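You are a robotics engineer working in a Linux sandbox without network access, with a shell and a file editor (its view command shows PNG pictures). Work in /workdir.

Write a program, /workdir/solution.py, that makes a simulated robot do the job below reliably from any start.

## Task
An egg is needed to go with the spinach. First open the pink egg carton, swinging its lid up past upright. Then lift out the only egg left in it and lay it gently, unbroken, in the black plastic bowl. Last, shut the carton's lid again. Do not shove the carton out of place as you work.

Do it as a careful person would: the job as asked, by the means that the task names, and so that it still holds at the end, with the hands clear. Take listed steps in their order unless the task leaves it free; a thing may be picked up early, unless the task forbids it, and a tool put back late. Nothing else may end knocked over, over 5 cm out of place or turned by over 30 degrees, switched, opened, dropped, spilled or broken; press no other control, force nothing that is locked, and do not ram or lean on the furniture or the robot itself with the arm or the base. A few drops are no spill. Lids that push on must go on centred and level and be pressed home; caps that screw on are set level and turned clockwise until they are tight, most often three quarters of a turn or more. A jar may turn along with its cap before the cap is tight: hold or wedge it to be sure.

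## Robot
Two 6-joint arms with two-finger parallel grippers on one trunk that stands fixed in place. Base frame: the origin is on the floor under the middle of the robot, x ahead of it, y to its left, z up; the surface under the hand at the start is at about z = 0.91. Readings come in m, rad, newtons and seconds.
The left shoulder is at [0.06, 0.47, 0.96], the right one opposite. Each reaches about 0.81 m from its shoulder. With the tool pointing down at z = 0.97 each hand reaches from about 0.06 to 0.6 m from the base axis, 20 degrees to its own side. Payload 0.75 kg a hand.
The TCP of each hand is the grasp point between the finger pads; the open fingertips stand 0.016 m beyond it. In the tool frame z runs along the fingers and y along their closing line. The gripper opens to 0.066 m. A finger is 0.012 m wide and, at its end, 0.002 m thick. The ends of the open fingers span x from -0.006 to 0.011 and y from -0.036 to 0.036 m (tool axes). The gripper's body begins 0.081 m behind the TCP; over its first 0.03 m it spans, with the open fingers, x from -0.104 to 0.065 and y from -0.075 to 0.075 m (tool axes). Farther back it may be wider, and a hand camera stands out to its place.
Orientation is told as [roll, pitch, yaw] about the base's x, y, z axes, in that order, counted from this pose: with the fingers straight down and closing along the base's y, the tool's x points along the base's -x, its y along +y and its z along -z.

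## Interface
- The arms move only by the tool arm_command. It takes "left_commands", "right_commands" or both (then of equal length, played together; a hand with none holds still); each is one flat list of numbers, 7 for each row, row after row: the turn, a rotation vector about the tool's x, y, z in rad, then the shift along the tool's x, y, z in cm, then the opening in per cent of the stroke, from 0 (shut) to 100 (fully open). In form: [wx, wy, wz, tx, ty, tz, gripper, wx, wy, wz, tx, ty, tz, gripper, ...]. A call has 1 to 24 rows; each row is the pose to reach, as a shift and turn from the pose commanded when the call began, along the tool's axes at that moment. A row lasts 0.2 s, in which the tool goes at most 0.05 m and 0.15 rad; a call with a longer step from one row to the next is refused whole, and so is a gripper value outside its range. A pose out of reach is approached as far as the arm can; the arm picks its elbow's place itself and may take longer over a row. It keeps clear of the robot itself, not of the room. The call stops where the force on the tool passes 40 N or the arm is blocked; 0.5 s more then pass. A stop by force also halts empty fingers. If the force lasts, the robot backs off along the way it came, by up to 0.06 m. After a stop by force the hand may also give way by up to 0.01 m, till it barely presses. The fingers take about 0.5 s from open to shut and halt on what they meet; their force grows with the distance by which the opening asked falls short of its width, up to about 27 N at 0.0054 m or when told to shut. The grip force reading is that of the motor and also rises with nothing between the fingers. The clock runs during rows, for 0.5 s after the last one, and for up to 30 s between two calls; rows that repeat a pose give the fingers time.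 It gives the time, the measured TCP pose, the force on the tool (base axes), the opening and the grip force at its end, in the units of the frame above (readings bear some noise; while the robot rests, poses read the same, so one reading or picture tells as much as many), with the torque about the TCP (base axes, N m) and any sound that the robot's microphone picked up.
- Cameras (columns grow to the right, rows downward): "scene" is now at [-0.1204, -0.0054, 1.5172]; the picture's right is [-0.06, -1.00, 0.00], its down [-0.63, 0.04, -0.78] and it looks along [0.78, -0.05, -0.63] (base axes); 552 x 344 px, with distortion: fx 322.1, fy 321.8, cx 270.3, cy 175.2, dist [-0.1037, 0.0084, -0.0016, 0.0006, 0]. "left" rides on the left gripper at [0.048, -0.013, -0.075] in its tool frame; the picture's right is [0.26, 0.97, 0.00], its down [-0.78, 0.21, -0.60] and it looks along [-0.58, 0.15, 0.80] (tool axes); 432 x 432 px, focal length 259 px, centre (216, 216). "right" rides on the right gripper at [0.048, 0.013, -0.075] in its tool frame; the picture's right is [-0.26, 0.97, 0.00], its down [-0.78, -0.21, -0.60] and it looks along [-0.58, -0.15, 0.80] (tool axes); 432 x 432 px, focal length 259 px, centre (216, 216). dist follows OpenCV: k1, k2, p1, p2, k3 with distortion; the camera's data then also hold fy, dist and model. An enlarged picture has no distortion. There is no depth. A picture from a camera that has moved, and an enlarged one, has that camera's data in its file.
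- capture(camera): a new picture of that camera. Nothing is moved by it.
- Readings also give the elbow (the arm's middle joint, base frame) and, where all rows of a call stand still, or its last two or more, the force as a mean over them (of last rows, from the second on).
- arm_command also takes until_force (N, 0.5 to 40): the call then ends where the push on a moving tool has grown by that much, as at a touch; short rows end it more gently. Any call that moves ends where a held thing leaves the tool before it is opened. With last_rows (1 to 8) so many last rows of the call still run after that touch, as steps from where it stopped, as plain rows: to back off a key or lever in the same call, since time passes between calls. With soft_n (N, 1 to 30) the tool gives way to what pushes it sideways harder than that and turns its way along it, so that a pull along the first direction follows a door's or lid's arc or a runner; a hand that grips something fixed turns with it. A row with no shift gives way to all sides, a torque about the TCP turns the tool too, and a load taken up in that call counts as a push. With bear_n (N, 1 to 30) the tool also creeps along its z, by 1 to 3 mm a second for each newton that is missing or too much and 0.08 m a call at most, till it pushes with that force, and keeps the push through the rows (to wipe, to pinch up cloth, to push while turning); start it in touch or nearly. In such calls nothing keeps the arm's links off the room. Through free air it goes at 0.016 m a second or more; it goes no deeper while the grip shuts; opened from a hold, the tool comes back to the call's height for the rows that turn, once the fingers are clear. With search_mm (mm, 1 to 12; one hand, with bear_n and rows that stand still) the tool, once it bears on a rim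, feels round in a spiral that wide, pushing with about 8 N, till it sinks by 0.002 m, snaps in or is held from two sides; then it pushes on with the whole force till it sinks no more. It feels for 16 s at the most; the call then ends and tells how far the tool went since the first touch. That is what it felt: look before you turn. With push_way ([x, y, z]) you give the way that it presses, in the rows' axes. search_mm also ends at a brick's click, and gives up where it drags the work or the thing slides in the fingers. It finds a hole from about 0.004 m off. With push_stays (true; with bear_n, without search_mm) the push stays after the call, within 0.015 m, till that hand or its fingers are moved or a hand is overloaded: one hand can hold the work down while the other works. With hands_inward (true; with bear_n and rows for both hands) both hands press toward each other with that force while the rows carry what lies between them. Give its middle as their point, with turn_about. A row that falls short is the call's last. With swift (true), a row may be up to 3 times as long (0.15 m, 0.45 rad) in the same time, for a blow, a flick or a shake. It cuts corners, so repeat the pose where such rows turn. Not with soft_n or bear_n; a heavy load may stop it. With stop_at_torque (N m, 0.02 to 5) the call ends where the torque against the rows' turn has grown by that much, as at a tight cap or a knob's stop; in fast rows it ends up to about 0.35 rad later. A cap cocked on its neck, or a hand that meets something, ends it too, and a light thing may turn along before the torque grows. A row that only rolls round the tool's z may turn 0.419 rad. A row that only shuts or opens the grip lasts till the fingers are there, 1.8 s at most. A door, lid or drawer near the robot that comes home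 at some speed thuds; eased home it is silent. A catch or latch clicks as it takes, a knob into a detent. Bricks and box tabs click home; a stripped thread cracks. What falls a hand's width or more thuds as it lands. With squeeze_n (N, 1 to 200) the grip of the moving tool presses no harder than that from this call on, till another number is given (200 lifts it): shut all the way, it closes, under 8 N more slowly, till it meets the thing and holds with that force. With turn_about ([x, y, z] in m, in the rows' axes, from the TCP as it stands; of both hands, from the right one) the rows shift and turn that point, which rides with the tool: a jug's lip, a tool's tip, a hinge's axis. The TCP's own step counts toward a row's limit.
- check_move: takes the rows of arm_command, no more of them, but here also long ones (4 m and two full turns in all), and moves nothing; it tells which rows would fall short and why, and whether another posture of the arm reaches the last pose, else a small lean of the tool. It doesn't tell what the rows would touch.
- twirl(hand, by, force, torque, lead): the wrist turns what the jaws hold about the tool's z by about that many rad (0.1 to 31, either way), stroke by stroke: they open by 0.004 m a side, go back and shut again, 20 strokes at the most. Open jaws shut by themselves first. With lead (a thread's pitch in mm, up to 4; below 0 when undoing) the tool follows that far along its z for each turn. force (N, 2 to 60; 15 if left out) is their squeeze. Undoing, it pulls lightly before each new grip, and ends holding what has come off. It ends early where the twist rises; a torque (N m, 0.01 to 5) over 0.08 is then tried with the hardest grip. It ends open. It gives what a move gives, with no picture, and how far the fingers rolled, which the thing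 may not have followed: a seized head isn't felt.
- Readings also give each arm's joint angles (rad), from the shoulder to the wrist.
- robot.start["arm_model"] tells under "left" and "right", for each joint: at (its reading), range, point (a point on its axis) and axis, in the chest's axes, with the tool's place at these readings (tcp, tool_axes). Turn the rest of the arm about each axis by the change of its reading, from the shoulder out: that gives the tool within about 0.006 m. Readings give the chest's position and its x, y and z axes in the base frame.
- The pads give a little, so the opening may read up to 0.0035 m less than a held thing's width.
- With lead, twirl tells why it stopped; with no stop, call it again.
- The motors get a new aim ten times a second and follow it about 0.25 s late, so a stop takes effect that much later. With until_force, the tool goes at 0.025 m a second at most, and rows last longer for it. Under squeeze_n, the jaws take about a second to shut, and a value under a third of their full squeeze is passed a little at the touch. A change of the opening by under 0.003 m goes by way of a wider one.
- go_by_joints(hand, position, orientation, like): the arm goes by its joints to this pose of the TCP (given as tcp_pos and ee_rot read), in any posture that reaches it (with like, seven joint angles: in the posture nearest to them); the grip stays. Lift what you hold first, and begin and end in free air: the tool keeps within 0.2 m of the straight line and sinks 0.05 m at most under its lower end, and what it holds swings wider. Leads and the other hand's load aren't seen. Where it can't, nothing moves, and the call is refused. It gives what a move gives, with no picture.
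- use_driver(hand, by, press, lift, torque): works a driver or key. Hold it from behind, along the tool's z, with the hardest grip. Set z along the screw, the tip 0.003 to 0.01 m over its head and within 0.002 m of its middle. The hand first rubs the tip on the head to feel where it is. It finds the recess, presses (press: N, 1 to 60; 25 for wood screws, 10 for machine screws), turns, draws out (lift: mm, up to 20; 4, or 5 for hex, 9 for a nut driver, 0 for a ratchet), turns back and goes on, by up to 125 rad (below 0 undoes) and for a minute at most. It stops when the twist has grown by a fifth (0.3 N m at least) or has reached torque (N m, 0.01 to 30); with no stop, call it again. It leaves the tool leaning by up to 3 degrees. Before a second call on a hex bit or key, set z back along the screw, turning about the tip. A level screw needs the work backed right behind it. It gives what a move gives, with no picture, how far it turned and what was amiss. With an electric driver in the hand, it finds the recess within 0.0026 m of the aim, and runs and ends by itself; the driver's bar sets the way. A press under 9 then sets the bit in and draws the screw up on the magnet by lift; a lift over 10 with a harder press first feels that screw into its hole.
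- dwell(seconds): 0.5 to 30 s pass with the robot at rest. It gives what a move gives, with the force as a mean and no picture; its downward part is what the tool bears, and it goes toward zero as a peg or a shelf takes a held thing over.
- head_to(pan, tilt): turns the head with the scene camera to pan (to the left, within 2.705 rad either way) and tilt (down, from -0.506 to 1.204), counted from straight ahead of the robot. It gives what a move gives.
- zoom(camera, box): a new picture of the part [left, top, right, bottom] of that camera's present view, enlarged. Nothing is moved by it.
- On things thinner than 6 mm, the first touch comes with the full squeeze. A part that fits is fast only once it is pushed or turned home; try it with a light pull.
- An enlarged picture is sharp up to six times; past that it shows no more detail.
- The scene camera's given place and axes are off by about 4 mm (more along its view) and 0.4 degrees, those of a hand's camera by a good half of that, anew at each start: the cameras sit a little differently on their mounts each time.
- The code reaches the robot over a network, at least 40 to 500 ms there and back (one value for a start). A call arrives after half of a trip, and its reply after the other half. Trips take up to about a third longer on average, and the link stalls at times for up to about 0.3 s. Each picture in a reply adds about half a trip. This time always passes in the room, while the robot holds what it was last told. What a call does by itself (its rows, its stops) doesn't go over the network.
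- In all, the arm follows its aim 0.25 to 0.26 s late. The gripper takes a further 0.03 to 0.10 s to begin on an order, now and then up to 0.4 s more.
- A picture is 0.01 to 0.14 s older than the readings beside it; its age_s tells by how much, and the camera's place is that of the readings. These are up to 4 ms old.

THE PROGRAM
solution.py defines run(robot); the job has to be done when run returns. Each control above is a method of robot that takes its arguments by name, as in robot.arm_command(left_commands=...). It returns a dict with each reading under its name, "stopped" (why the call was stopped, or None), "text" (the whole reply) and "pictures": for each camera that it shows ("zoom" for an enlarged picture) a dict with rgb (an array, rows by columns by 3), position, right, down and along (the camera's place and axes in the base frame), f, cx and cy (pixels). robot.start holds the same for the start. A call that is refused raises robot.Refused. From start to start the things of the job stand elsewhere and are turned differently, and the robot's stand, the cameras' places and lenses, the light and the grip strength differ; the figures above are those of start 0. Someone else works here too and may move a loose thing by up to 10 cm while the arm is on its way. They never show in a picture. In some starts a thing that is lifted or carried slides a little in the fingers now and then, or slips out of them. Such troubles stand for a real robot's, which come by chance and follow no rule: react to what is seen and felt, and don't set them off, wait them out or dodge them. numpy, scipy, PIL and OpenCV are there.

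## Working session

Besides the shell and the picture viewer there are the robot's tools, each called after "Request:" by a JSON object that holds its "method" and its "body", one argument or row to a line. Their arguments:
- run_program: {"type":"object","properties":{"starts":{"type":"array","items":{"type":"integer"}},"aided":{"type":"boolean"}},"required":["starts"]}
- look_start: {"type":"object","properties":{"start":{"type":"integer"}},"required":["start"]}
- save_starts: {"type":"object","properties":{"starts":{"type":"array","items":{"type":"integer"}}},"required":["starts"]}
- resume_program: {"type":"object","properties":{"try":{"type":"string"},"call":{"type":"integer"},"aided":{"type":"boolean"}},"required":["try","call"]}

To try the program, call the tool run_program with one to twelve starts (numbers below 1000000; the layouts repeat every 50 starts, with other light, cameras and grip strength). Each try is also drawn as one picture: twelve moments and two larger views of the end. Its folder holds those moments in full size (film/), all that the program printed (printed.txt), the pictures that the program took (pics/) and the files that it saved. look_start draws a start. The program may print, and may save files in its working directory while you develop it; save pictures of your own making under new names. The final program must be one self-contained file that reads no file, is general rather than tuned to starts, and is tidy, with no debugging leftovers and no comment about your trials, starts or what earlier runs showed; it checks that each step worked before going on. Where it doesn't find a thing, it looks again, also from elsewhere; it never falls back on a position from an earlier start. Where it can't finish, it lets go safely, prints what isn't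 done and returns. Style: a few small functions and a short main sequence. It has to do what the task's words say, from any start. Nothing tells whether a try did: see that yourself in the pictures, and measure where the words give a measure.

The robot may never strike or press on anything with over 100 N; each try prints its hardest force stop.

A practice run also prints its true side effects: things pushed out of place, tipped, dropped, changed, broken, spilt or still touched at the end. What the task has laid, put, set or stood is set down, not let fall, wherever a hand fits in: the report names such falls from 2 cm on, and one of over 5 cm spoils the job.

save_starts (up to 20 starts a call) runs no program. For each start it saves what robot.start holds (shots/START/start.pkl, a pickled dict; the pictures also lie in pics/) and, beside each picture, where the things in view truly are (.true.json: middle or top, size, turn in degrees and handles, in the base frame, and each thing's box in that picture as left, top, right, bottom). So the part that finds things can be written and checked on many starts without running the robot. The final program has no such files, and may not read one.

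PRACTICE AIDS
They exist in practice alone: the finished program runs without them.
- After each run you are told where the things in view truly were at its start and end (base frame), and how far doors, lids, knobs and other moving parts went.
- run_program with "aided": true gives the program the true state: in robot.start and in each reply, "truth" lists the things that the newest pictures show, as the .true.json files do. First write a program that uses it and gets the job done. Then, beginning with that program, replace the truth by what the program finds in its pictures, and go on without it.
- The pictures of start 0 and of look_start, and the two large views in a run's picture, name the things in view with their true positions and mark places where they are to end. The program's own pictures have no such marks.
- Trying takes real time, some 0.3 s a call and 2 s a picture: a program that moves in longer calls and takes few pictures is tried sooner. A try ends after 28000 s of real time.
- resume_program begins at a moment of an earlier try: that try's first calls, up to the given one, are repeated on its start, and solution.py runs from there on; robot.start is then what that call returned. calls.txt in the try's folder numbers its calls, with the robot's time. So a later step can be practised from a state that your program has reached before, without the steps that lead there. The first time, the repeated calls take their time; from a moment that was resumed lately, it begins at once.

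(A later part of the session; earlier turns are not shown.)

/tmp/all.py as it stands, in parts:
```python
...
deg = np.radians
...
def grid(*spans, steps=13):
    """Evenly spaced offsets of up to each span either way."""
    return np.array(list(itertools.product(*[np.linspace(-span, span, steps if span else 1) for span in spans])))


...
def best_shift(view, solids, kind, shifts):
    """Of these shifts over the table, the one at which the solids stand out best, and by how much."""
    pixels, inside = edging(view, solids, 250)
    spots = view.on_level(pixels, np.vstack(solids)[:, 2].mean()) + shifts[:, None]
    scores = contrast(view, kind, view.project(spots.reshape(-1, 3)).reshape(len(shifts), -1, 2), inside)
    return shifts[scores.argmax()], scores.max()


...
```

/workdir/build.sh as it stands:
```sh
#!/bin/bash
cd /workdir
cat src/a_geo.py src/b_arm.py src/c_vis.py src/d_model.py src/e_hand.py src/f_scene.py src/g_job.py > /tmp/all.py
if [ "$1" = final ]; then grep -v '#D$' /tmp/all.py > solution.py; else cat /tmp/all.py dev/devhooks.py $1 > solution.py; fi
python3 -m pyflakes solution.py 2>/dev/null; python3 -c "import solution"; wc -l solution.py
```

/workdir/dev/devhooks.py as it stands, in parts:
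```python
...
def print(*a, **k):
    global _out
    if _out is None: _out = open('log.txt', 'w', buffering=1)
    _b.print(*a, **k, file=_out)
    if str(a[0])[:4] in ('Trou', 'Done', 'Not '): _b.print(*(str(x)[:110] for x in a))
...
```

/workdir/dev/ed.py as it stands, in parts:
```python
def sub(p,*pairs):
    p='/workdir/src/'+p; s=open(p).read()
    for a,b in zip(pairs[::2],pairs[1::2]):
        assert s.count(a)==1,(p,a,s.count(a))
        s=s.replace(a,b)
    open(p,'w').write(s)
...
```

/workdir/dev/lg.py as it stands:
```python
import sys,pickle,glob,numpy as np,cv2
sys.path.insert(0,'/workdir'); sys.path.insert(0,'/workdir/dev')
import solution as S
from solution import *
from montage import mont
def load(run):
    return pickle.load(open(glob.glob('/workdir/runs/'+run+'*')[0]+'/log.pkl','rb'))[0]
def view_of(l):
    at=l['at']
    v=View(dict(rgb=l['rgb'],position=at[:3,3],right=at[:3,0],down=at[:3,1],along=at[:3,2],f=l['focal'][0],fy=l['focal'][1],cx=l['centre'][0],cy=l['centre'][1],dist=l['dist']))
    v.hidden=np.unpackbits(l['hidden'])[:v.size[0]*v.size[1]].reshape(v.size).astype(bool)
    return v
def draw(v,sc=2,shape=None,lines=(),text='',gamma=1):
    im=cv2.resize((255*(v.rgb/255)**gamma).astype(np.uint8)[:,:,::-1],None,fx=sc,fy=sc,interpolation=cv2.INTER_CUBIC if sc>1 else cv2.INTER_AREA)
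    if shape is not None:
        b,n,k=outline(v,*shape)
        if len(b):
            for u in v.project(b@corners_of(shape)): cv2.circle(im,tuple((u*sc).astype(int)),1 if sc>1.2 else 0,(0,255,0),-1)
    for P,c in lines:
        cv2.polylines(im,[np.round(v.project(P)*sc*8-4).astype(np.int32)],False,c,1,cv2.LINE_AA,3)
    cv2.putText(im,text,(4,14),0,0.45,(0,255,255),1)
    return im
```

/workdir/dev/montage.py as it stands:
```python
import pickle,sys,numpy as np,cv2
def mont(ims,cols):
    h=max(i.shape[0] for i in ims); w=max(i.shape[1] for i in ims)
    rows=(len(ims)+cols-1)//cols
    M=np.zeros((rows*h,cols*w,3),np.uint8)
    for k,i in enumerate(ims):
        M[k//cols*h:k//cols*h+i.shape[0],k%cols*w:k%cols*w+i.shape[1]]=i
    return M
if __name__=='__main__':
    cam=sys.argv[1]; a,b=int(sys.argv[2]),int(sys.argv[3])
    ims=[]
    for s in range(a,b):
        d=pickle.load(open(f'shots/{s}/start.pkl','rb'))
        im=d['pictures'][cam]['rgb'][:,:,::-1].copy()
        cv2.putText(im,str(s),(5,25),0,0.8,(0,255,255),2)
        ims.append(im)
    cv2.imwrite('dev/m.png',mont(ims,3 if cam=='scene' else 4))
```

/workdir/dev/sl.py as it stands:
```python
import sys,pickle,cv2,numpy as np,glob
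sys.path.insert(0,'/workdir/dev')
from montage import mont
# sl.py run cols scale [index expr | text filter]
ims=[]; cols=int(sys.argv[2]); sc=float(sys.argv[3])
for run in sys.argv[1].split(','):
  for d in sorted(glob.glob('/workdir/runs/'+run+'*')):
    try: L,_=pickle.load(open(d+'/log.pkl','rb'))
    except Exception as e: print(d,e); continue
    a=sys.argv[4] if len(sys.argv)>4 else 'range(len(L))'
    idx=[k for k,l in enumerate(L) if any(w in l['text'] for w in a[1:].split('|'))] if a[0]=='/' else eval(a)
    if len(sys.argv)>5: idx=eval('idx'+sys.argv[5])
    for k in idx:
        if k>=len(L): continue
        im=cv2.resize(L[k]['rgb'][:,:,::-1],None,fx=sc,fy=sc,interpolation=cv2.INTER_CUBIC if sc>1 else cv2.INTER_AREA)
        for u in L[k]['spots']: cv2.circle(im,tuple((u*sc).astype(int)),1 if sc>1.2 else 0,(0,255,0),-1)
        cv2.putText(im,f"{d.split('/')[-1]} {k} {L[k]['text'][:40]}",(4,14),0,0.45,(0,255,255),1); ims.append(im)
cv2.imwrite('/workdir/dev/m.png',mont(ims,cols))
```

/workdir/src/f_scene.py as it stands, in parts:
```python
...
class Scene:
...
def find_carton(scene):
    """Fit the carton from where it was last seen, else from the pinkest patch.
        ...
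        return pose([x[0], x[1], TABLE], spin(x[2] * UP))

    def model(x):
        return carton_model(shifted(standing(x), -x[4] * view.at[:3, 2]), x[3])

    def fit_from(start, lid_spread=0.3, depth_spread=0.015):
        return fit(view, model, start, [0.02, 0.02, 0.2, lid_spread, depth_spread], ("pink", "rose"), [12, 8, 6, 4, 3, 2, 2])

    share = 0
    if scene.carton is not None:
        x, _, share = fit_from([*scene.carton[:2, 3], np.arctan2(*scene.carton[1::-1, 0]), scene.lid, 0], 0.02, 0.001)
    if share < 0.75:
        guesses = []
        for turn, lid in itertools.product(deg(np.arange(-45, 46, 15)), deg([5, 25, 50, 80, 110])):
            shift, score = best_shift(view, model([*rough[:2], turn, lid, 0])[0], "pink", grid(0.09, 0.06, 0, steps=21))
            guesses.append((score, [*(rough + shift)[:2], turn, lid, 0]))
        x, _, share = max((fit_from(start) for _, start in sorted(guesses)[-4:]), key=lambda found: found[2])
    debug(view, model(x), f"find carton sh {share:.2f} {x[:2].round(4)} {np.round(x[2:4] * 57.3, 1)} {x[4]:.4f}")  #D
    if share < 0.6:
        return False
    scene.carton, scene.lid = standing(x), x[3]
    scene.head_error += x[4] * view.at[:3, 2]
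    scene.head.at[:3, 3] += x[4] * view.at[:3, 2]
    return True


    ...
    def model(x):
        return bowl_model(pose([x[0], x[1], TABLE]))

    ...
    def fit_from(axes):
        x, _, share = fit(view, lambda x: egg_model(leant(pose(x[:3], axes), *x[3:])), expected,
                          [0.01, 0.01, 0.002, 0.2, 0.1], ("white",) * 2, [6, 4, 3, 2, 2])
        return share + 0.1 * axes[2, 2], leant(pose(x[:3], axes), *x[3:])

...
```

View /workdir/dev/m.png

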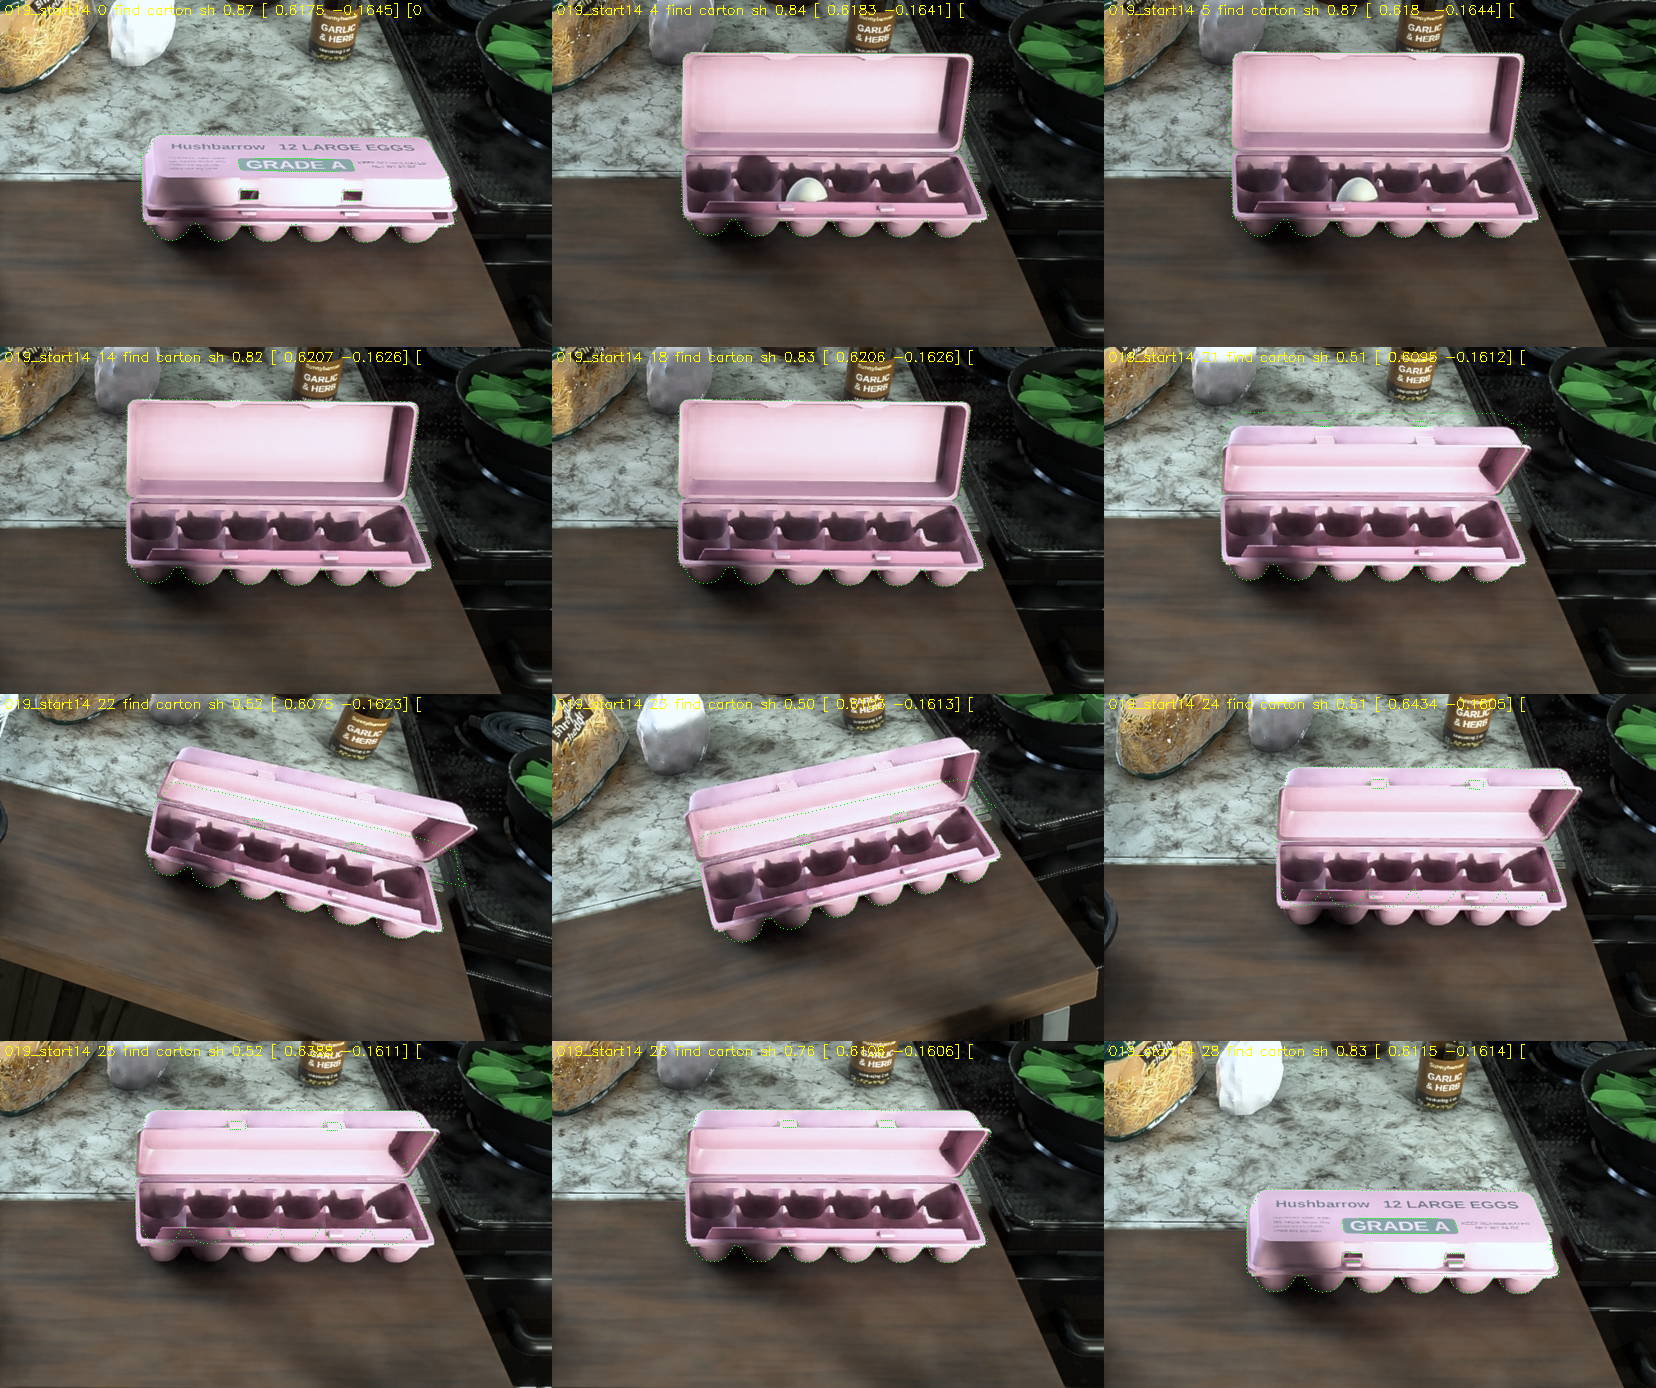

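```bash
cd /workdir && cat dev/ed.py && python3 - <<'EOF'
import sys; sys.path.insert(0,'dev')
from ed import *
sub('f_scene.py','''    share = 0
    if scene.carton is not None:
        x, _, share = fit_from([*scene.carton[:2, 3], np.arctan2(*scene.carton[1::-1, 0]), scene.lid, 0], 0.02, 0.001)
    if share < 0.75:
        guesses = []
        for turn, lid in itertools.product(deg(np.arange(-45, 46, 15)), deg([5, 25, 50, 80, 110])):
            shift, score = best_shift(view, model([*rough[:2], turn, lid, 0])[0], "pink", grid(0.09, 0.06, 0, steps=21))
            guesses.append((score, [*(rough + shift)[:2], turn, lid, 0]))
        x, _, share = max((fit_from(start) for _, start in sorted(guesses)[-4:]), key=lambda found: found[2])
''','''    def guess(turn, lid):
        shift, score = best_shift(view, model([*rough[:2], turn, lid, 0])[0], "pink", grid(0.09, 0.06, 0, steps=21))
        return score, [*(rough + shift)[:2], turn, lid, 0]

    fits = []
    if scene.carton is not None:
        fits.append(fit_from([*scene.carton[:2, 3], np.arctan2(*scene.carton[1::-1, 0]), scene.lid, 0], 0.03, 0.001))
    if not fits or fits[0][2] < 0.7:
        fits += [fit_from(max(guess(turn, lid) for turn in deg(np.arange(-45, 46, 15)))[1], depth_spread=0.002 if fits else 0.015)
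                 for lid in deg([5, 20, 35, 50, 65, 80, 110])]
    x, _, share = max(fits, key=lambda found: found[2])
''')
EOF
./build.sh; cat > dev/t_fc.py <<'EOF'
import sys,glob,pickle,re,time
sys.path.insert(0,'/workdir/dev')
from lg import *
from multiprocessing import Pool
class Sc: pass
def one(a):
    d,k=a
    L=pickle.load(open(d+'/log.pkl','rb'))[0]; l=L[k]
    v=view_of(l); s=Sc(); s.head=v; s.look=lambda *a:v; s.carton=None; s.lid=None; s.head_error=np.zeros(3)
    out=[]; S.debug=lambda view,shape,text: out.append(text)
    t=time.process_time(); S.find_carton(s)
    return d.split('/')[-1],k,l['text'][12:],out[0][12:],round(time.process_time()-t,1)
if __name__=='__main__':
    jobs=[]
    for r in sys.argv[1].split(','):
      for d in sorted(glob.glob('/workdir/runs/'+r+'*')):
        try: L=pickle.load(open(d+'/log.pkl','rb'))[0]
        except Exception: continue
        last=None
        for k,l in enumerate(L):
            if l['text'].startswith('find carton'):
                lid=float(re.findall(r'\[(.*?)\]',l['text'])[1].split()[1])
                if last is None or abs(lid-last)>8 or 'start14' in d: jobs.append((d,k))
                last=lid
    with Pool(4) as p:
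        for r in p.imap(one,jobs): print(*r,sep=' | ')
EOF
nproc; OMP_NUM_THREADS=1 python3 dev/t_fc.py 018,019
```

```text
def sub(p,*pairs):
    p='/workdir/src/'+p; s=open(p).read()
    for a,b in zip(pairs[::2],pairs[1::2]):
        assert s.count(a)==1,(p,a,s.count(a))
        s=s.replace(a,b)
    open(p,'w').write(s)
def swap(p,first,after,text):
    p='/workdir/src/'+p; s=open(p).read()
    a=s.index(first); b=s.index(after,a+1) if after else len(s)
    open(p,'w').write(s[:a]+text+s[b:])
1105 solution.py
2
```

```bash
cd /workdir && cat log.txt; rm log.txt; echo "from builtins import print" >> dev/lg.py
```

```text
018_start13 | 0 | sh 0.92 [ 0.5961 -0.1705] [1.1 6.9] -0.0069 | sh 0.92 [ 0.5961 -0.1705] [1.1 6.9] -0.0069 | 1.5
018_start13 | 4 | sh 0.90 [ 0.5961 -0.1708] [  1.2 105.5] -0.0002 | sh 0.90 [ 0.596  -0.1709] [  1.2 106.1] -0.0010 | 1.5
018_start13 | 21 | sh 0.87 [ 0.5962 -0.1742] [ 2. 63.] -0.0001 | sh 0.87 [ 0.5959 -0.1742] [ 2.  63.2] -0.0009 | 1.4
018_start13 | 23 | sh 0.88 [ 0.5963 -0.1753] [ 1.6 -0.1] 0.0002 | sh 0.88 [ 0.5962 -0.1752] [ 1.6 -0.2] 0.0016 | 1.5
018_start4 | 0 | sh 0.93 [ 0.5027 -0.1228] [-0.3  6.4] 0.0013 | sh 0.93 [ 0.5027 -0.1228] [-0.3  6.4] 0.0013 | 1.5
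018_start4 | 4 | sh 0.91 [ 0.5029 -0.123 ] [ -0.  104.9] -0.0006 | sh 0.91 [ 0.5025 -0.1229] [-1.000e-01  1.053e+02] -0.0026 | 1.5
018_start4 | 24 | sh 0.89 [ 0.4982 -0.1195] [ 1.  63.3] -0.0001 | sh 0.88 [ 0.4977 -0.1195] [ 0.9 63.6] -0.0013 | 1.5
018_start4 | 26 | sh 0.89 [ 0.4996 -0.1208] [ 1.2 -0.5] 0.0003 | sh 0.91 [ 0.5001 -0.1208] [ 1.2 -0.7] 0.0024 | 1.5
018_start8 | 0 | sh 0.97 [ 0.6447 -0.2211] [-0.2  6.8] -0.0105 | sh 0.97 [ 0.6447 -0.2211] [-0.2  6.8] -0.0105 | 1.4
018_start8 | 4 | sh 0.94 [ 0.6451 -0.2211] [1.000e-01 1.056e+02] -0.0004 | sh 0.96 [ 0.6449 -0.2214] [ -0.  106.9] -0.0026 | 1.5
018_start8 | 21 | sh 0.90 [ 0.6433 -0.2191] [-0.4 63.8] -0.0003 | sh 0.90 [ 0.6428 -0.2194] [-0.5 64.4] -0.0033 | 1.5
018_start8 | 23 | sh 0.94 [ 0.6441 -0.2185] [-0.4 -0.2] 0.0000 | sh 0.94 [ 0.6441 -0.2185] [-0.4 -0.2] 0.0011 | 1.5
019_start11 | 0 | sh 0.90 [ 0.6004 -0.1732] [-0.3  6.7] 0.0020 | sh 0.89 [ 0.6004 -0.1732] [-0.3  6.7] 0.0020 | 1.5
019_start11 | 4 | sh 0.83 [ 0.6009 -0.1732] [ -0.  106.3] -0.0001 | sh 0.85 [ 0.6002 -0.173 ] [-1.000e-01  1.083e+02] -0.0015 | 1.5
019_start11 | 21 | sh 0.77 [ 0.5929 -0.1704] [ 0.5 57.2] -0.0006 | sh 0.80 [ 0.5937 -0.1704] [ 0.4 56.8] -0.0019 | 1.5
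019_start11 | 23 | sh 0.86 [ 0.5948 -0.1706] [ 0.3 -0.3] 0.0002 | sh 0.87 [ 0.595  -0.1709] [ 0.3 -0.4] 0.0026 | 1.4
019_start14 | 0 | sh 0.87 [ 0.6175 -0.1645] [0.2 6.4] 0.0129 | sh 0.87 [ 0.6175 -0.1645] [0.2 6.4] 0.0129 | 1.5
019_start14 | 4 | sh 0.84 [ 0.6183 -0.1641] [  0.4 106.5] 0.0000 | sh 0.85 [ 0.6174 -0.1644] [  0.4 109. ] -0.0004 | 1.5
019_start14 | 5 | sh 0.87 [ 0.618  -0.1644] [  0.5 107.3] -0.0001 | sh 0.84 [ 0.6175 -0.1646] [  0.5 108.9] -0.0007 | 1.6
019_start14 | 14 | sh 0.82 [ 0.6207 -0.1626] [  0.  108.1] -0.0001 | sh 0.84 [ 0.6203 -0.1628] [ -0.  109.8] -0.0010 | 1.6
019_start14 | 18 | sh 0.83 [ 0.6206 -0.1626] [ -0.  108.5] -0.0001 | sh 0.83 [ 0.6203 -0.1628] [  0.  109.7] -0.0005 | 1.6
019_start14 | 21 | sh 0.51 [ 0.6095 -0.1612] [ 0.3 77.5] -0.0042 | sh 0.72 [ 0.6096 -0.161 ] [ 0.6 63.7] -0.0037 | 1.5
019_start14 | 22 | sh 0.52 [ 0.6075 -0.1623] [ 0.4 29.5] -0.0074 | sh 0.72 [ 0.6078 -0.1619] [ 0.3 63.7] -0.0063 | 1.5
019_start14 | 23 | sh 0.50 [ 0.6103 -0.1613] [ 0.7 29.4] -0.0030 | sh 0.75 [ 0.6104 -0.1615] [ 0.8 63.4] -0.0020 | 1.6
019_start14 | 24 | sh 0.51 [ 0.6434 -0.1605] [ 0.3 51.1] -0.0036 | sh 0.73 [ 0.6118 -0.1603] [ 0.5 63.7] -0.0027 | 1.5
019_start14 | 25 | sh 0.52 [ 0.6388 -0.1611] [ 0.4 51.6] -0.0042 | sh 0.73 [ 0.6099 -0.1611] [ 0.6 63.5] -0.0033 | 1.6
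019_start14 | 26 | sh 0.76 [ 0.6106 -0.1606] [ 0.6 62.9] -0.0003 | sh 0.76 [ 0.6099 -0.161 ] [ 0.6 63.6] -0.0035 | 1.6
019_start14 | 28 | sh 0.83 [ 0.6115 -0.1614] [ 0.1 -0.6] 0.0001 | sh 0.83 [ 0.6117 -0.1612] [ 0.2 -0.7] 0.0017 | 1.5
019_start3 | 0 | sh 0.95 [ 0.4575 -0.1709] [0.1 6.6] 0.0032 | sh 0.95 [ 0.4575 -0.1709] [0.1 6.6] 0.0032 | 1.5
019_start3 | 4 | sh 0.94 [ 0.4581 -0.1707] [  0.6 106.3] -0.0004 | sh 0.94 [ 0.4573 -0.1712] [  0.5 107.9] -0.0032 | 1.6
019_start3 | 21 | sh 0.85 [ 0.4511 -0.1696] [ 0.8 60.6] -0.0003 | sh 0.87 [ 0.4514 -0.1696] [ 0.7 60.4] -0.0000 | 1.6
019_start3 | 23 | sh 0.91 [ 0.4525 -0.1686] [ 0.8 -0.2] 0.0003 | sh 0.91 [ 0.4529 -0.1683] [ 0.8 -0.4] 0.0026 | 1.5
019_start6 | 0 | sh 0.92 [ 0.4857 -0.1687] [-0.6  6.8] -0.0153 | sh 0.92 [ 0.4857 -0.1687] [-0.6  6.8] -0.0153 | 1.6
019_start6 | 4 | sh 0.84 [ 0.486  -0.1686] [ -0.3 105.4] -0.0008 | sh 0.89 [ 0.4856 -0.1692] [ -0.3 106.8] -0.0039 | 1.6
019_start6 | 21 | sh 0.80 [ 0.4794 -0.1679] [-0.2 59.5] -0.0004 | sh 0.81 [ 0.4798 -0.168 ] [-0.3 59.3] -0.0006 | 1.6
019_start6 | 23 | sh 0.89 [ 0.4804 -0.1679] [-0.2 -0.1] 0.0003 | sh 0.90 [ 0.4805 -0.1676] [-0.2 -0.2] 0.0022 | 1.5
019_start7 | 0 | sh 0.87 [ 0.5039 -0.165 ] [0.3 6.4] 0.0010 | sh 0.87 [ 0.5038 -0.165 ] [0.4 6.4] 0.0010 | 1.5
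019_start7 | 4 | sh 0.86 [ 0.5047 -0.165 ] [  0.9 106.2] -0.0000 | sh 0.85 [ 0.504  -0.1651] [  0.8 107.9] -0.0007 | 1.5
019_start7 | 21 | sh 0.78 [ 0.4991 -0.1603] [ 1.8 64.4] -0.0001 | sh 0.80 [ 0.4983 -0.1605] [ 1.7 65.1] -0.0020 | 1.5
019_start7 | 23 | sh 0.86 [ 0.4998 -0.1598] [ 1.7 -0.5] 0.0001 | sh 0.85 [ 0.4998 -0.1597] [ 1.7 -0.6] 0.0018 | 1.5
019_start9 | 0 | sh 0.90 [ 0.4972 -0.2141] [-0.7  6.5] -0.0022 | sh 0.89 [ 0.4972 -0.2141] [-0.7  6.5] -0.0022 | 1.5
019_start9 | 4 | sh 0.76 [ 0.4971 -0.2141] [ -0.5 105.6] -0.0008 | sh 0.89 [ 0.496  -0.2149] [ -0.6 107.8] -0.0064 | 1.5
019_start9 | 21 | sh 0.84 [ 0.4908 -0.2107] [ 0.2 63.3] -0.0002 | sh 0.85 [ 0.4902 -0.211 ] [ 0.2 63.7] -0.0022 | 1.5
019_start9 | 23 | sh 0.89 [ 0.4915 -0.2114] [ 0.2 -0.3] 0.0001 | sh 0.85 [ 0.4918 -0.2112] [ 0.2 -0.4] 0.0022 | 1.5
```

Request:
{"method": "run_program", "body": {
  "starts": [15,16,17,18,19,0],
  "aided": true
}}

```text
start 15: the program ran to its end; ended at 400 s after 143 calls; force stops 0; side effects: none; picture: runs/020_start15/film.png
truly, at the start (base frame, m): egg carton lid middle [0.503, -0.22, 0.979], turned to 6.8 degrees (shut 0.0, open 165.0); black plastic bowl middle [0.397, 0.172, 0.939], turned 94.0 degrees; egg carton middle [0.5, -0.22, 0.93], turned -90.0 degrees
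truly, at the end (base frame, m): egg carton lid middle [0.59, -0.22, 0.995], turned to 105.3 degrees (shut 0.0, open 165.0); egg middle [0.376, -0.058, 0.929], turned 166.0 degrees; black plastic bowl middle [0.397, 0.172, 0.939], turned 94.0 degrees; spinach leaf middle [0.622, -0.567, 0.979], turned 10.0 degrees; spinach leaf middle [0.629, -0.58, 0.98], turned -169.0 degrees; spinach leaf middle [0.639, -0.54, 0.971], turned -47.0 degrees; spinach leaf middle [0.643, -0.529, 0.977], turned -42.0 degrees; egg carton middle [0.502, -0.221, 0.93], turned -90.0 degrees; spinach leaf middle [0.63, -0.612, 0.974], turned -140.0 degrees; spinach leaf middle [0.667, -0.508, 0.973], turned 107.0 degrees; spinach leaf middle [0.668, -0.515, 0.975], turned 104.0 degrees; spinach leaf middle [0.642, -0.624, 0.967], turned -154.0 degrees; spinach leaf middle [0.654, -0.64, 0.972], turned -126.0 degrees; spinach leaf middle [0.679, -0.564, 0.971], turned -22.0 degrees; spinach leaf middle [0.662, -0.636, 0.973], turned -133.0 degrees; spinach leaf middle [0.686, -0.597, 0.982], turned 121.0 degrees
truly, parts that move: egg carton lid turns from 0 (shut) to 165 (open) degrees: 6.8 at the start, 6.8 to 105.3 on the way, 105.3 at the end; seasoning jar flip lid turns from 0 (shut) to 150 (open) degrees: -0 at the start, -0 to -0 on the way, -0 at the end
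Trouble: the left hand does not see the egg where it was
Trouble: the left hand does not see the egg where it was
Trouble: the left hand does not see the egg where it was
Trouble: the left hand does not see the egg where it was
Trouble: the left hand does not see the egg where it was
Trouble: the left hand does not see the egg where it was
Not done: lay the egg in the bowl; shut the carton

start 16: the program ran to its end; ended at 229 s after 115 calls; force stops 0; side effects: none; picture: runs/020_start16/film.png
truly, at the start (base frame, m): egg carton lid middle [0.453, -0.17, 0.979], turned to 6.8 degrees (shut 0.0, open 165.0); black plastic bowl middle [0.339, 0.1, 0.939], turned -73.0 degrees; egg carton middle [0.45, -0.17, 0.93], turned -90.0 degrees; spinach leaf middle [0.596, 0.322, 0.918], turned -69.0 degrees; salad tub lid middle [0.675, 0.298, 0.999], turned 11.0 degrees
truly, at the end (base frame, m): egg carton lid middle [0.445, -0.167, 0.973], turned to -0.0 degrees (shut 0.0, open 165.0); egg middle [0.416, 0.105, 0.934], turned -132.0 degrees; black plastic bowl middle [0.413, 0.096, 0.939], turned -80.0 degrees; spinach leaf middle [0.572, -0.517, 0.979], turned 10.0 degrees; spinach leaf middle [0.579, -0.53, 0.98], turned -169.0 degrees; spinach leaf middle [0.589, -0.49, 0.971], turned -47.0 degrees; spinach leaf middle [0.58, -0.562, 0.974], turned -140.0 degrees; spinach leaf middle [0.593, -0.479, 0.977], turned -42.0 degrees; spinach leaf middle [0.592, -0.574, 0.967], turned -154.0 degrees; spinach leaf middle [0.618, -0.465, 0.975], turned 104.0 degrees; spinach leaf middle [0.617, -0.458, 0.973], turned 107.0 degrees; spinach leaf middle [0.604, -0.59, 0.972], turned -126.0 degrees; spinach leaf middle [0.612, -0.586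, 0.973], turned -133.0 degrees; spinach leaf middle [0.629, -0.514, 0.971], turned -22.0 degrees; spinach leaf middle [0.636, -0.547, 0.982], turned 121.0 degrees; spinach leaf middle [0.635, -0.55, 0.987], turned 29.0 degrees
truly, parts that move: egg carton lid turns from 0 (shut) to 165 (open) degrees: 6.8 at the start, -0 to 106.8 on the way, -0 at the end; seasoning jar flip lid turns from 0 (shut) to 150 (open) degrees: -0 at the start, -0 to -0 on the way, -0 at the end
Trouble: the left hand does not see the bowl where it was
Done: the egg lies in the bowl and the carton is shut.

start 17: the program ran to its end; ended at 237 s after 119 calls; force stops 0; side effects: none; picture: runs/020_start17/film.png
truly, at the start (base frame, m): egg carton lid middle [0.603, -0.17, 0.979], turned to 6.8 degrees (shut 0.0, open 165.0); black plastic bowl middle [0.532, 0.157, 0.939], turned -105.0 degrees; egg carton middle [0.6, -0.17, 0.93], turned -90.0 degrees
truly, at the end (base frame, m): egg carton lid middle [0.593, -0.167, 0.973], turned to -0.0 degrees (shut 0.0, open 165.0); egg middle [0.534, 0.163, 0.934], turned -102.0 degrees; black plastic bowl middle [0.532, 0.157, 0.939], turned -105.0 degrees
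truly, parts that move: egg carton lid turns from 0 (shut) to 165 (open) degrees: 6.8 at the start, -0 to 108.9 on the way, -0 at the end; seasoning jar flip lid turns from 0 (shut) to 150 (open) degrees: -0 at the start, -0 to -0 on the way, -0 at the end
Done: the egg lies in the bowl and the carton is shut.

start 18: the program ran to its end; ended at 178 s after 95 calls; force stops 0; side effects: none; picture: runs/020_start18/film.png
truly, at the start (base frame, m): egg carton lid middle [0.453, -0.02, 0.979], turned to 6.8 degrees (shut 0.0, open 165.0); black plastic bowl middle [0.336, 0.237, 0.939], turned 166.0 degrees; egg carton middle [0.45, -0.02, 0.93], turned -90.0 degrees; spinach leaf middle [0.593, -0.329, 0.977], turned -42.0 degrees; spinach leaf middle [0.572, -0.367, 0.979], turned 10.0 degrees; spinach leaf middle [0.589, -0.34, 0.971], turned -47.0 degrees; spinach leaf middle [0.618, -0.315, 0.975], turned 104.0 degrees; spinach leaf middle [0.579, -0.38, 0.98], turned -169.0 degrees
truly, at the end (base frame, m): egg carton lid middle [0.448, -0.02, 0.973], turned to -0.0 degrees (shut 0.0, open 165.0); egg middle [0.356, 0.208, 0.934], turned -174.0 degrees; black plastic bowl middle [0.337, 0.234, 0.939], turned 166.0 degrees; spinach leaf middle [0.58, -0.412, 0.974], turned -140.0 degrees; spinach leaf middle [0.579, -0.38, 0.98], turned -169.0 degrees; spinach leaf middle [0.572, -0.367, 0.979], turned 10.0 degrees; spinach leaf middle [0.604, -0.44, 0.972], turned -126.0 degrees; spinach leaf middle [0.612, -0.436, 0.973], turned -133.0 degrees; spinach leaf middle [0.589, -0.34, 0.971], turned -47.0 degrees; spinach leaf middle [0.593, -0.329, 0.977], turned -42.0 degrees; spinach leaf middle [0.635, -0.4, 0.987], turned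 29.0 degrees; spinach leaf middle [0.636, -0.397, 0.982], turned 121.0 degrees; spinach leaf middle [0.596, 0.472, 0.918], turned -69.0 degrees; spinach leaf middle [0.636, -0.382, 0.98], turned -57.0 degrees; spinach leaf middle [0.644, -0.455, 0.967], turned 107.0 degrees; spinach leaf middle [0.655, -0.456, 0.981], turned -111.0 degrees
truly, parts that move: egg carton lid turns from 0 (shut) to 165 (open) degrees: 6.8 at the start, -0 to 106.5 on the way, -0 at the end; seasoning jar flip lid turns from 0 (shut) to 150 (open) degrees: -0 at the start, -0 to -0 on the way, -0 at the end
Done: the egg lies in the bowl and the carton is shut.

start 19: the program ran to its end; ended at 224 s after 107 calls; force stops 0; side effects: none; picture: runs/020_start19/film.png
truly, at the start (base frame, m): egg carton lid middle [0.503, -0.17, 0.979], turned to 6.8 degrees (shut 0.0, open 165.0); black plastic bowl middle [0.376, 0.101, 0.939], turned 125.0 degrees; egg carton middle [0.5, -0.17, 0.93], turned -90.0 degrees; spinach leaf middle [0.646, 0.322, 0.918], turned -69.0 degrees
truly, at the end (base frame, m): egg carton lid middle [0.496, -0.166, 0.973], turned to -0.0 degrees (shut 0.0, open 165.0); egg middle [0.37, 0.098, 0.933], turned -140.0 degrees; black plastic bowl middle [0.376, 0.101, 0.939], turned 125.0 degrees; spinach leaf middle [0.622, -0.517, 0.979], turned 10.0 degrees; spinach leaf middle [0.629, -0.531, 0.98], turned -169.0 degrees; spinach leaf middle [0.639, -0.49, 0.971], turned -47.0 degrees; spinach leaf middle [0.63, -0.562, 0.974], turned -140.0 degrees; spinach leaf middle [0.643, -0.48, 0.977], turned -42.0 degrees; spinach leaf middle [0.642, -0.574, 0.967], turned -154.0 degrees; spinach leaf middle [0.667, -0.459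, 0.973], turned 107.0 degrees; spinach leaf middle [0.668, -0.465, 0.975], turned 104.0 degrees; spinach leaf middle [0.654, -0.59, 0.972], turned -126.0 degrees; spinach leaf middle [0.662, -0.586, 0.973], turned -133.0 degrees; spinach leaf middle [0.679, -0.514, 0.971], turned -22.0 degrees; spinach leaf middle [0.686, -0.547, 0.982], turned 121.0 degrees; spinach leaf middle [0.685, -0.55, 0.987], turned 29.0 degrees
truly, parts that move: egg carton lid turns from 0 (shut) to 165 (open) degrees: 6.8 at the start, -0 to 107.7 on the way, -0 at the end; seasoning jar flip lid turns from 0 (shut) to 150 (open) degrees: -0 at the start, -0 to -0 on the way, -0 at the end
Done: the egg lies in the bowl and the carton is shut.

start 0: the program ran to its end; ended at 253 s after 111 calls; force stops 0; side effects: none; picture: runs/020_start0/film.png
truly, at the start (base frame, m): egg carton lid middle [0.453, -0.17, 0.979], turned to 6.8 degrees (shut 0.0, open 165.0); black plastic bowl middle [0.338, 0.123, 0.939], turned -74.0 degrees; egg carton middle [0.45, -0.17, 0.93], turned -90.0 degrees; spinach leaf middle [0.596, 0.322, 0.918], turned -69.0 degrees; salad tub lid middle [0.675, 0.298, 0.999], turned 11.0 degrees
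truly, at the end (base frame, m): egg carton lid middle [0.446, -0.17, 0.973], turned to -0.0 degrees (shut 0.0, open 165.0); egg middle [0.337, 0.13, 0.934], turned -137.0 degrees; black plastic bowl middle [0.338, 0.123, 0.939], turned -74.0 degrees; spinach leaf middle [0.572, -0.517, 0.979], turned 10.0 degrees; spinach leaf middle [0.579, -0.53, 0.98], turned -169.0 degrees; spinach leaf middle [0.589, -0.49, 0.971], turned -47.0 degrees; spinach leaf middle [0.593, -0.479, 0.977], turned -42.0 degrees; spinach leaf middle [0.58, -0.562, 0.974], turned -140.0 degrees; spinach leaf middle [0.592, -0.574, 0.967], turned -154.0 degrees; spinach leaf middle [0.618, -0.465, 0.975], turned 104.0 degrees; spinach leaf middle [0.617, -0.458, 0.973], turned 107.0 degrees; spinach leaf middle [0.604, -0.59, 0.972], turned -126.0 degrees; spinach leaf middle [0.612, -0.586, 0.973], turned -133.0 degrees; spinach leaf middle [0.629, -0.514, 0.971], turned -22.0 degrees; spinach leaf middle [0.636, -0.547, 0.982], turned 121.0 degrees; spinach leaf middle [0.635, -0.55, 0.987], turned 29.0 degrees
truly, parts that move: egg carton lid turns from 0 (shut) to 165 (open) degrees: 6.8 at the start, -0 to 106.5 on the way, -0 at the end; seasoning jar flip lid turns from 0 (shut) to 150 (open) degrees: -0 at the start, -0 to -0 on the way, -0 at the end
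Done: the egg lies in the bowl and the carton is shut.
```

```bash
cd /workdir; python3 dev/su.py 020; grep -v '^        ~' runs/020_start15/log.txt | cut -c1-220; python3 dev/sl.py 020_start15 4 1 '/egg'
```

```text
020_start0 | ct open+1,+0 grip+1,+1 grip+2,+0 pinc+0,+1 turn-4,+0 pres-4,+0 | lid 103.5 106.5 57.1 -0.0 | gap 0.0423 0.0395 | F21 str0.505 | ease r0.41 r0.62 r0.52 l0.74 r0.38 r0.52 | c0.71 | e0.77 | b0.99 | fc0.86 fb0.67 fe1.10/0.21/0.90 | lay 0.933@108
020_start15 | ct open+1,+0 grip+1,+0 | lid 105.0 | gap 0.0407 | F20 str0.534 | ease r0.34 r0.65 r0.57 r0.57 r0.57 r0.57 r0.57 r0.57 r0.56 | c0.82 | e0.80 | b- | fc0.83 fb0.77 fe1.06 | lay 0.938@9
020_start16 | ct open+1,+0 grip+1,+0 grip+1,+1 pinc+0,+1 turn-5,+2 pres-5,+3 | lid 104.3 106.8 62.4 -0.0 | gap 0.0407 0.0412 | F26 str0.549 | ease r0.38 r0.69 r0.48 l0.81 l0.42 r0.33 r0.43 | c0.72 | e0.74 | b0.31 | fc0.88 fb0.55 fe1.10/0.20/0.88 | lay 0.934@109
020_start17 | ct open+1,+0 grip+1,+0 grip+2,+0 pinc-1,+0 turn-6,+3 pres-7,+3 | lid 105.2 108.9 57.4 -0.0 | gap 0.0393 0.0415 | F28 str0.559 | ease r0.31 r0.31 r0.45 l0.35 r0.22 r0.32 | c0.85 | e0.87 | b0.66 | fc0.87 fb0.71 fe1.10/0.47/0.95 | lay 0.944@97
020_start18 | ct open+1,+0 grip+2,-1 pinc-2,-2 turn-3,+1 pres-2,+0 | lid 103.9 106.5 63.0 -0.0 | gap 0.0403 | F26 str0.557 | ease r0.61 l0.31 l0.79 r0.6 r0.65 | c0.74 | e1.00 | b1.00 | fc0.90 fb0.73 fe1.10/0.22/0.71 | lay 0.942@13
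020_start19 | ct open+1,+0 grip+2,+0 grip+2,+1 pinc+1,+1 turn-5,+3 pres-4,+4 | lid 103.7 107.7 62.3 -0.0 | gap 0.0438 0.0414 | F23 str0.527 | ease r0.32 r0.41 r0.51 l0.73 r0.25 r0.34 | c0.80 | e0.80 | b0.97 | fc0.85 fb0.70 fe1.10/0.20/0.81 | lay 0.934@108
  [0] find carton sh 0.88 [ 0.4951 -0.2227] [0.4 6.6] -0.0052
saved open_lid6 4.1
   plan open the lid right 0.34 [ 0.585 -0.239  1.052] [ 0.96  0.01 -0.27]
  [1] carton right sh 0.91 r [ 1.6 -1.4 -1.1] t [-6.8 -0.2  0.8] ex [6.2] sd [1.4 1.4 1.7]
  [2] carton right sh 0.90 r [-0.1  0.9 -0.2] t [-0.9  1.8  2.8] ex [7.4] sd [0.9 1.1 2.1]
  [3] carton right sh 0.82 r [-0.1  1.1 -0.3] t [-0.9  0.4  1.1] ex [7.6] sd [0.6 0.3 1.3]
     inserted r t 35.9 [ 0.4478 -0.2379  0.9931] j5 0.79 str 0.331 F 12 gap 0.0659 0.1 | lid 6.8 ct [0.5, -0.22, 0.93] -90.0 egg [0.476, -0.196, 0.945] 1 
     opened r t 46.1 [ 0.586  -0.2398  1.0503] j5 0.6 str 0.436 F 6 gap 0.0659 0.1 | lid 105.0 ct [0.501, -0.22, 0.93] -90.0 egg [0.476, -0.196, 0.945] 2 
  [4] find carton sh 0.83 [ 0.4957 -0.2232] [  0.5 106.9] -0.0002
  [5] find carton sh 0.84 [ 0.4956 -0.2233] [  0.5 107.5] -0.0002
  [6] find bowl sh 0.80 [0.68, 0.28, 0.35, 0.31] [0.3908 0.1713]
  [7] find egg sh 1.06 [ 0.4707 -0.1988  0.9418] [0.01 0.02 1.  ]
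saved move_egg6 56.5
   plan pick up the egg right 0.65 [ 0.468 -0.199  1.015] [ 0.37  0.   -0.93]
  [8] carton right sh 0.94 r [-0.3  0.4 -0.4] t [-0.7 -2.4 -2. ] ex [107.3] sd [1.4 1.7 0.9]
  [9] egg right sh 1.00 r [0.  0.1 0. ] t [-1.1  1.1  0.6] ex [ 0.9 -0.5] sd [4.4 4.1 3. ]
  [10] egg right sh 1.00 r [-0.  0. -0.] t [-0.9  0.   0.9] ex [0.2 0.2] sd [2.7 2.2 1.5]
      tip-egg [ 1.3 -0.4  1.1]
     gripped r t 89.4 [ 0.472  -0.1992  0.9589] j5 1.2 str 0.502 F 14 gap 0.0407 5.6 | lid 105.2 ct [0.501, -0.22, 0.929] -90.0 egg [0.476, -0.197, 0.944] 4 
     carried r t 92.6 [ 0.4675 -0.199   1.0139] j5 1.17 str 0.496 F 20 gap 0.0405 5.4 | lid 105.3 ct [0.502, -0.221, 0.93] -90.0 egg [0.475, -0.196, 0.999] 13 
   plan hand the egg over right 0.57 [ 0.391 -0.015  1.017] [ 0.    0.88 -0.47]
     carried r t 100.6 [ 0.3909 -0.0147  1.0152] j5 0.82 str 0.465 F 3 gap 0.0405 5.2 | lid 105.3 ct [0.502, -0.221, 0.93] -90.0 egg [0.389, 0.0, 1.005] 59 
  [11] egg left sh 0.84 r [-2.9 -0.6  2.4] t [20.8  2.3 36.9] ex [ 1.3 -6.8] sd [4.8 3.8 4. ]
Trouble: the left hand does not see the egg where it was
     carried r t 134.5 [ 0.3731 -0.4207  1.0486] j5 1.16 str 0.378 F 13 gap 0.0398 9.0 | lid 105.3 ct [0.502, -0.221, 0.93] -90.0 egg [0.38, -0.419, 1.034] 11 
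  [12] find carton sh 0.92 [ 0.4965 -0.2241] [  0.6 107.5] -0.0003
  [13] find bowl sh 0.80 [0.66, 0.24, 0.3, 0.33] [0.3908 0.1713]
saved move_egg5 134.5
   plan hand the egg over right 0.57 [ 0.391 -0.015  1.017] [ 0.    0.88 -0.47]
     carried r t 148.2 [ 0.3911 -0.0145  1.017 ] j5 0.82 str 0.465 F 15 gap 0.0398 8.2 | lid 105.3 ct [0.502, -0.221, 0.93] -90.0 egg [0.391, 0.002, 1.007] 57 
  [14] egg left sh 0.82 r [-2.7 -0.5  2.1] t [16.1 -0.9 32.2] ex [ 1.  -7.4] sd [4.8 3.8 4. ]
Trouble: the left hand does not see the egg where it was
     carried r t 181.4 [ 0.3726 -0.4205  1.047 ] j5 1.15 str 0.377 F 14 gap 0.0398 7.7 | lid 105.3 ct [0.502, -0.221, 0.93] -90.0 egg [0.381, -0.42, 1.032] 12 
  [15] find carton sh 0.92 [ 0.4966 -0.2242] [  0.5 107.5] -0.0003
  [16] find bowl sh 0.80 [0.68, 0.25, 0.28, 0.33] [0.3908 0.1714]
saved move_egg4 181.4
   plan hand the egg over right 0.57 [ 0.391 -0.015  1.017] [ 0.    0.88 -0.47]
     carried r t 195.2 [ 0.3917 -0.0147  1.0169] j5 0.82 str 0.465 F 15 gap 0.0394 6.9 | lid 105.3 ct [0.502, -0.221, 0.93] -90.0 egg [0.391, 0.003, 1.007] 57 
  [17] egg left sh 0.81 r [-2.6 -0.5  2. ] t [16.7 -1.8 32.7] ex [-0.6 -6.5] sd [4.8 3.9 3.9]
Trouble: the left hand does not see the egg where it was
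     carried r t 228.5 [ 0.3767 -0.4194  1.0481] j5 1.15 str 0.38 F 13 gap 0.0389 5.2 | lid 105.3 ct [0.502, -0.221, 0.93] -90.0 egg [0.384, -0.419, 1.03] 9 
  [18] find carton sh 0.92 [ 0.4965 -0.2242] [  0.5 107.6] -0.0002
  [19] find bowl sh 0.79 [0.69, 0.24, 0.27, 0.31] [0.3908 0.1714]
saved move_egg3 228.5
   plan hand the egg over right 0.57 [ 0.391 -0.015  1.017] [ 0.    0.88 -0.47]
     carried r t 242.3 [ 0.3933 -0.0141  1.0188] j5 0.82 str 0.466 F 10 gap 0.0389 5.3 | lid 105.3 ct [0.502, -0.221, 0.93] -90.0 egg [0.39, 0.004, 1.008] 61 
  [20] egg left sh 0.80 r [-3.  -0.6  2.1] t [18.9 -2.4 34.2] ex [ 1.2 -5.7] sd [4.9 4.  4. ]
Trouble: the left hand does not see the egg where it was
     carried r t 275.4 [ 0.3755 -0.4217  1.0474] j5 1.15 str 0.379 F 13 gap 0.0389 5.6 | lid 105.3 ct [0.502, -0.221, 0.93] -90.0 egg [0.382, -0.421, 1.03] 9 
  [21] find carton sh 0.92 [ 0.4966 -0.2242] [  0.5 107.6] -0.0002
  [22] find bowl sh 0.77 [0.7, 0.28, 0.33, 0.44] [0.3908 0.1715]
saved move_egg2 275.4
   plan hand the egg over right 0.57 [ 0.392 -0.015  1.017] [ 0.    0.88 -0.47]
     carried r t 289.2 [ 0.3918 -0.0153  1.0166] j5 0.82 str 0.465 F 15 gap 0.0389 5.5 | lid 105.3 ct [0.502, -0.221, 0.93] -90.0 egg [0.389, 0.003, 1.005] 61 
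  [23] egg left sh 0.82 r [-2.9 -0.6  2.1] t [18.8 -2.5 34.2] ex [ 0.8 -5.4] sd [4.9 4.  3.9]
Trouble: the left hand does not see the egg where it was
     carried r t 322.3 [ 0.3749 -0.4197  1.0466] j5 1.15 str 0.378 F 12 gap 0.0389 5.8 | lid 105.3 ct [0.502, -0.221, 0.93] -90.0 egg [0.382, -0.418, 1.029] 9 
  [24] find carton sh 0.92 [ 0.4965 -0.2243] [  0.5 107.7] -0.0001
  [25] find bowl sh 0.77 [0.7, 0.29, 0.28, 0.23] [0.3908 0.1715]
saved move_egg1 322.3
   plan hand the egg over right 0.57 [ 0.391 -0.015  1.017] [ 0.    0.88 -0.47]
     carried r t 336.2 [ 0.3882 -0.0147  1.0169] j5 0.82 str 0.463 F 16 gap 0.0389 5.6 | lid 105.3 ct [0.502, -0.221, 0.93] -90.0 egg [0.386, 0.003, 1.006] 61 
  [26] egg left sh 0.83 r [-2.8 -0.6  2.1] t [18.3 -2.  33.3] ex [ 0.6 -5.9] sd [4.8 3.9 3.9]
Trouble: the left hand does not see the egg where it was
     carried r t 369.5 [ 0.3769 -0.4196  1.0483] j5 1.15 str 0.381 F 13 gap 0.0382 8.4 | lid 105.3 ct [0.502, -0.221, 0.93] -90.0 egg [0.385, -0.419, 1.029] 10 
  [27] find carton sh 0.92 [ 0.4966 -0.2243] [  0.5 107.8] -0.0000
  [28] find bowl sh 0.77 [0.69, 0.3, 0.26, 0.25] [0.3908 0.1715]
saved move_egg0 369.5
   plan lay the egg down right 0.56 [ 0.378 -0.099  0.952] [ 0.11  0.13 -0.98]
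     carried r t 382.0 [ 0.3778 -0.0973  1.0358] j5 1.44 str 0.534 F 20 gap 0.0382 8.0 | lid 105.3 ct [0.502, -0.221, 0.93] -90.0 egg [0.382, -0.095, 1.014] 4 
     carried r t 384.6 [ 0.3779 -0.0981  0.9929] j5 1.31 str 0.514 F 6 gap 0.0382 8.4 | lid 105.3 ct [0.502, -0.221, 0.93] -90.0 egg [0.382, -0.096, 0.972] 5 
     carried r t 386.6 [ 0.3776 -0.0973  0.9663] j5 1.23 str 0.504 F 6 gap 0.0382 7.9 | lid 105.3 ct [0.502, -0.221, 0.93] -90.0 egg [0.382, -0.095, 0.945] 5 
     carried r t 389.0 [ 0.381  -0.0962  0.9582] j5 1.18 str 0.499 F 20 gap 0.0384 8.3 | lid 105.3 ct [0.502, -0.221, 0.93] -90.0 egg [0.385, -0.094, 0.938] 9 
     released r t 390.7 [ 0.3791 -0.0989  0.9527] j5 1.18 str 0.496 F 5 gap 0.0502 0.3 | lid 105.3 ct [0.502, -0.221, 0.93] -90.0 egg [0.385, -0.086, 0.936] 27 
Not done: lay the egg in the bowl; shut the carton
```

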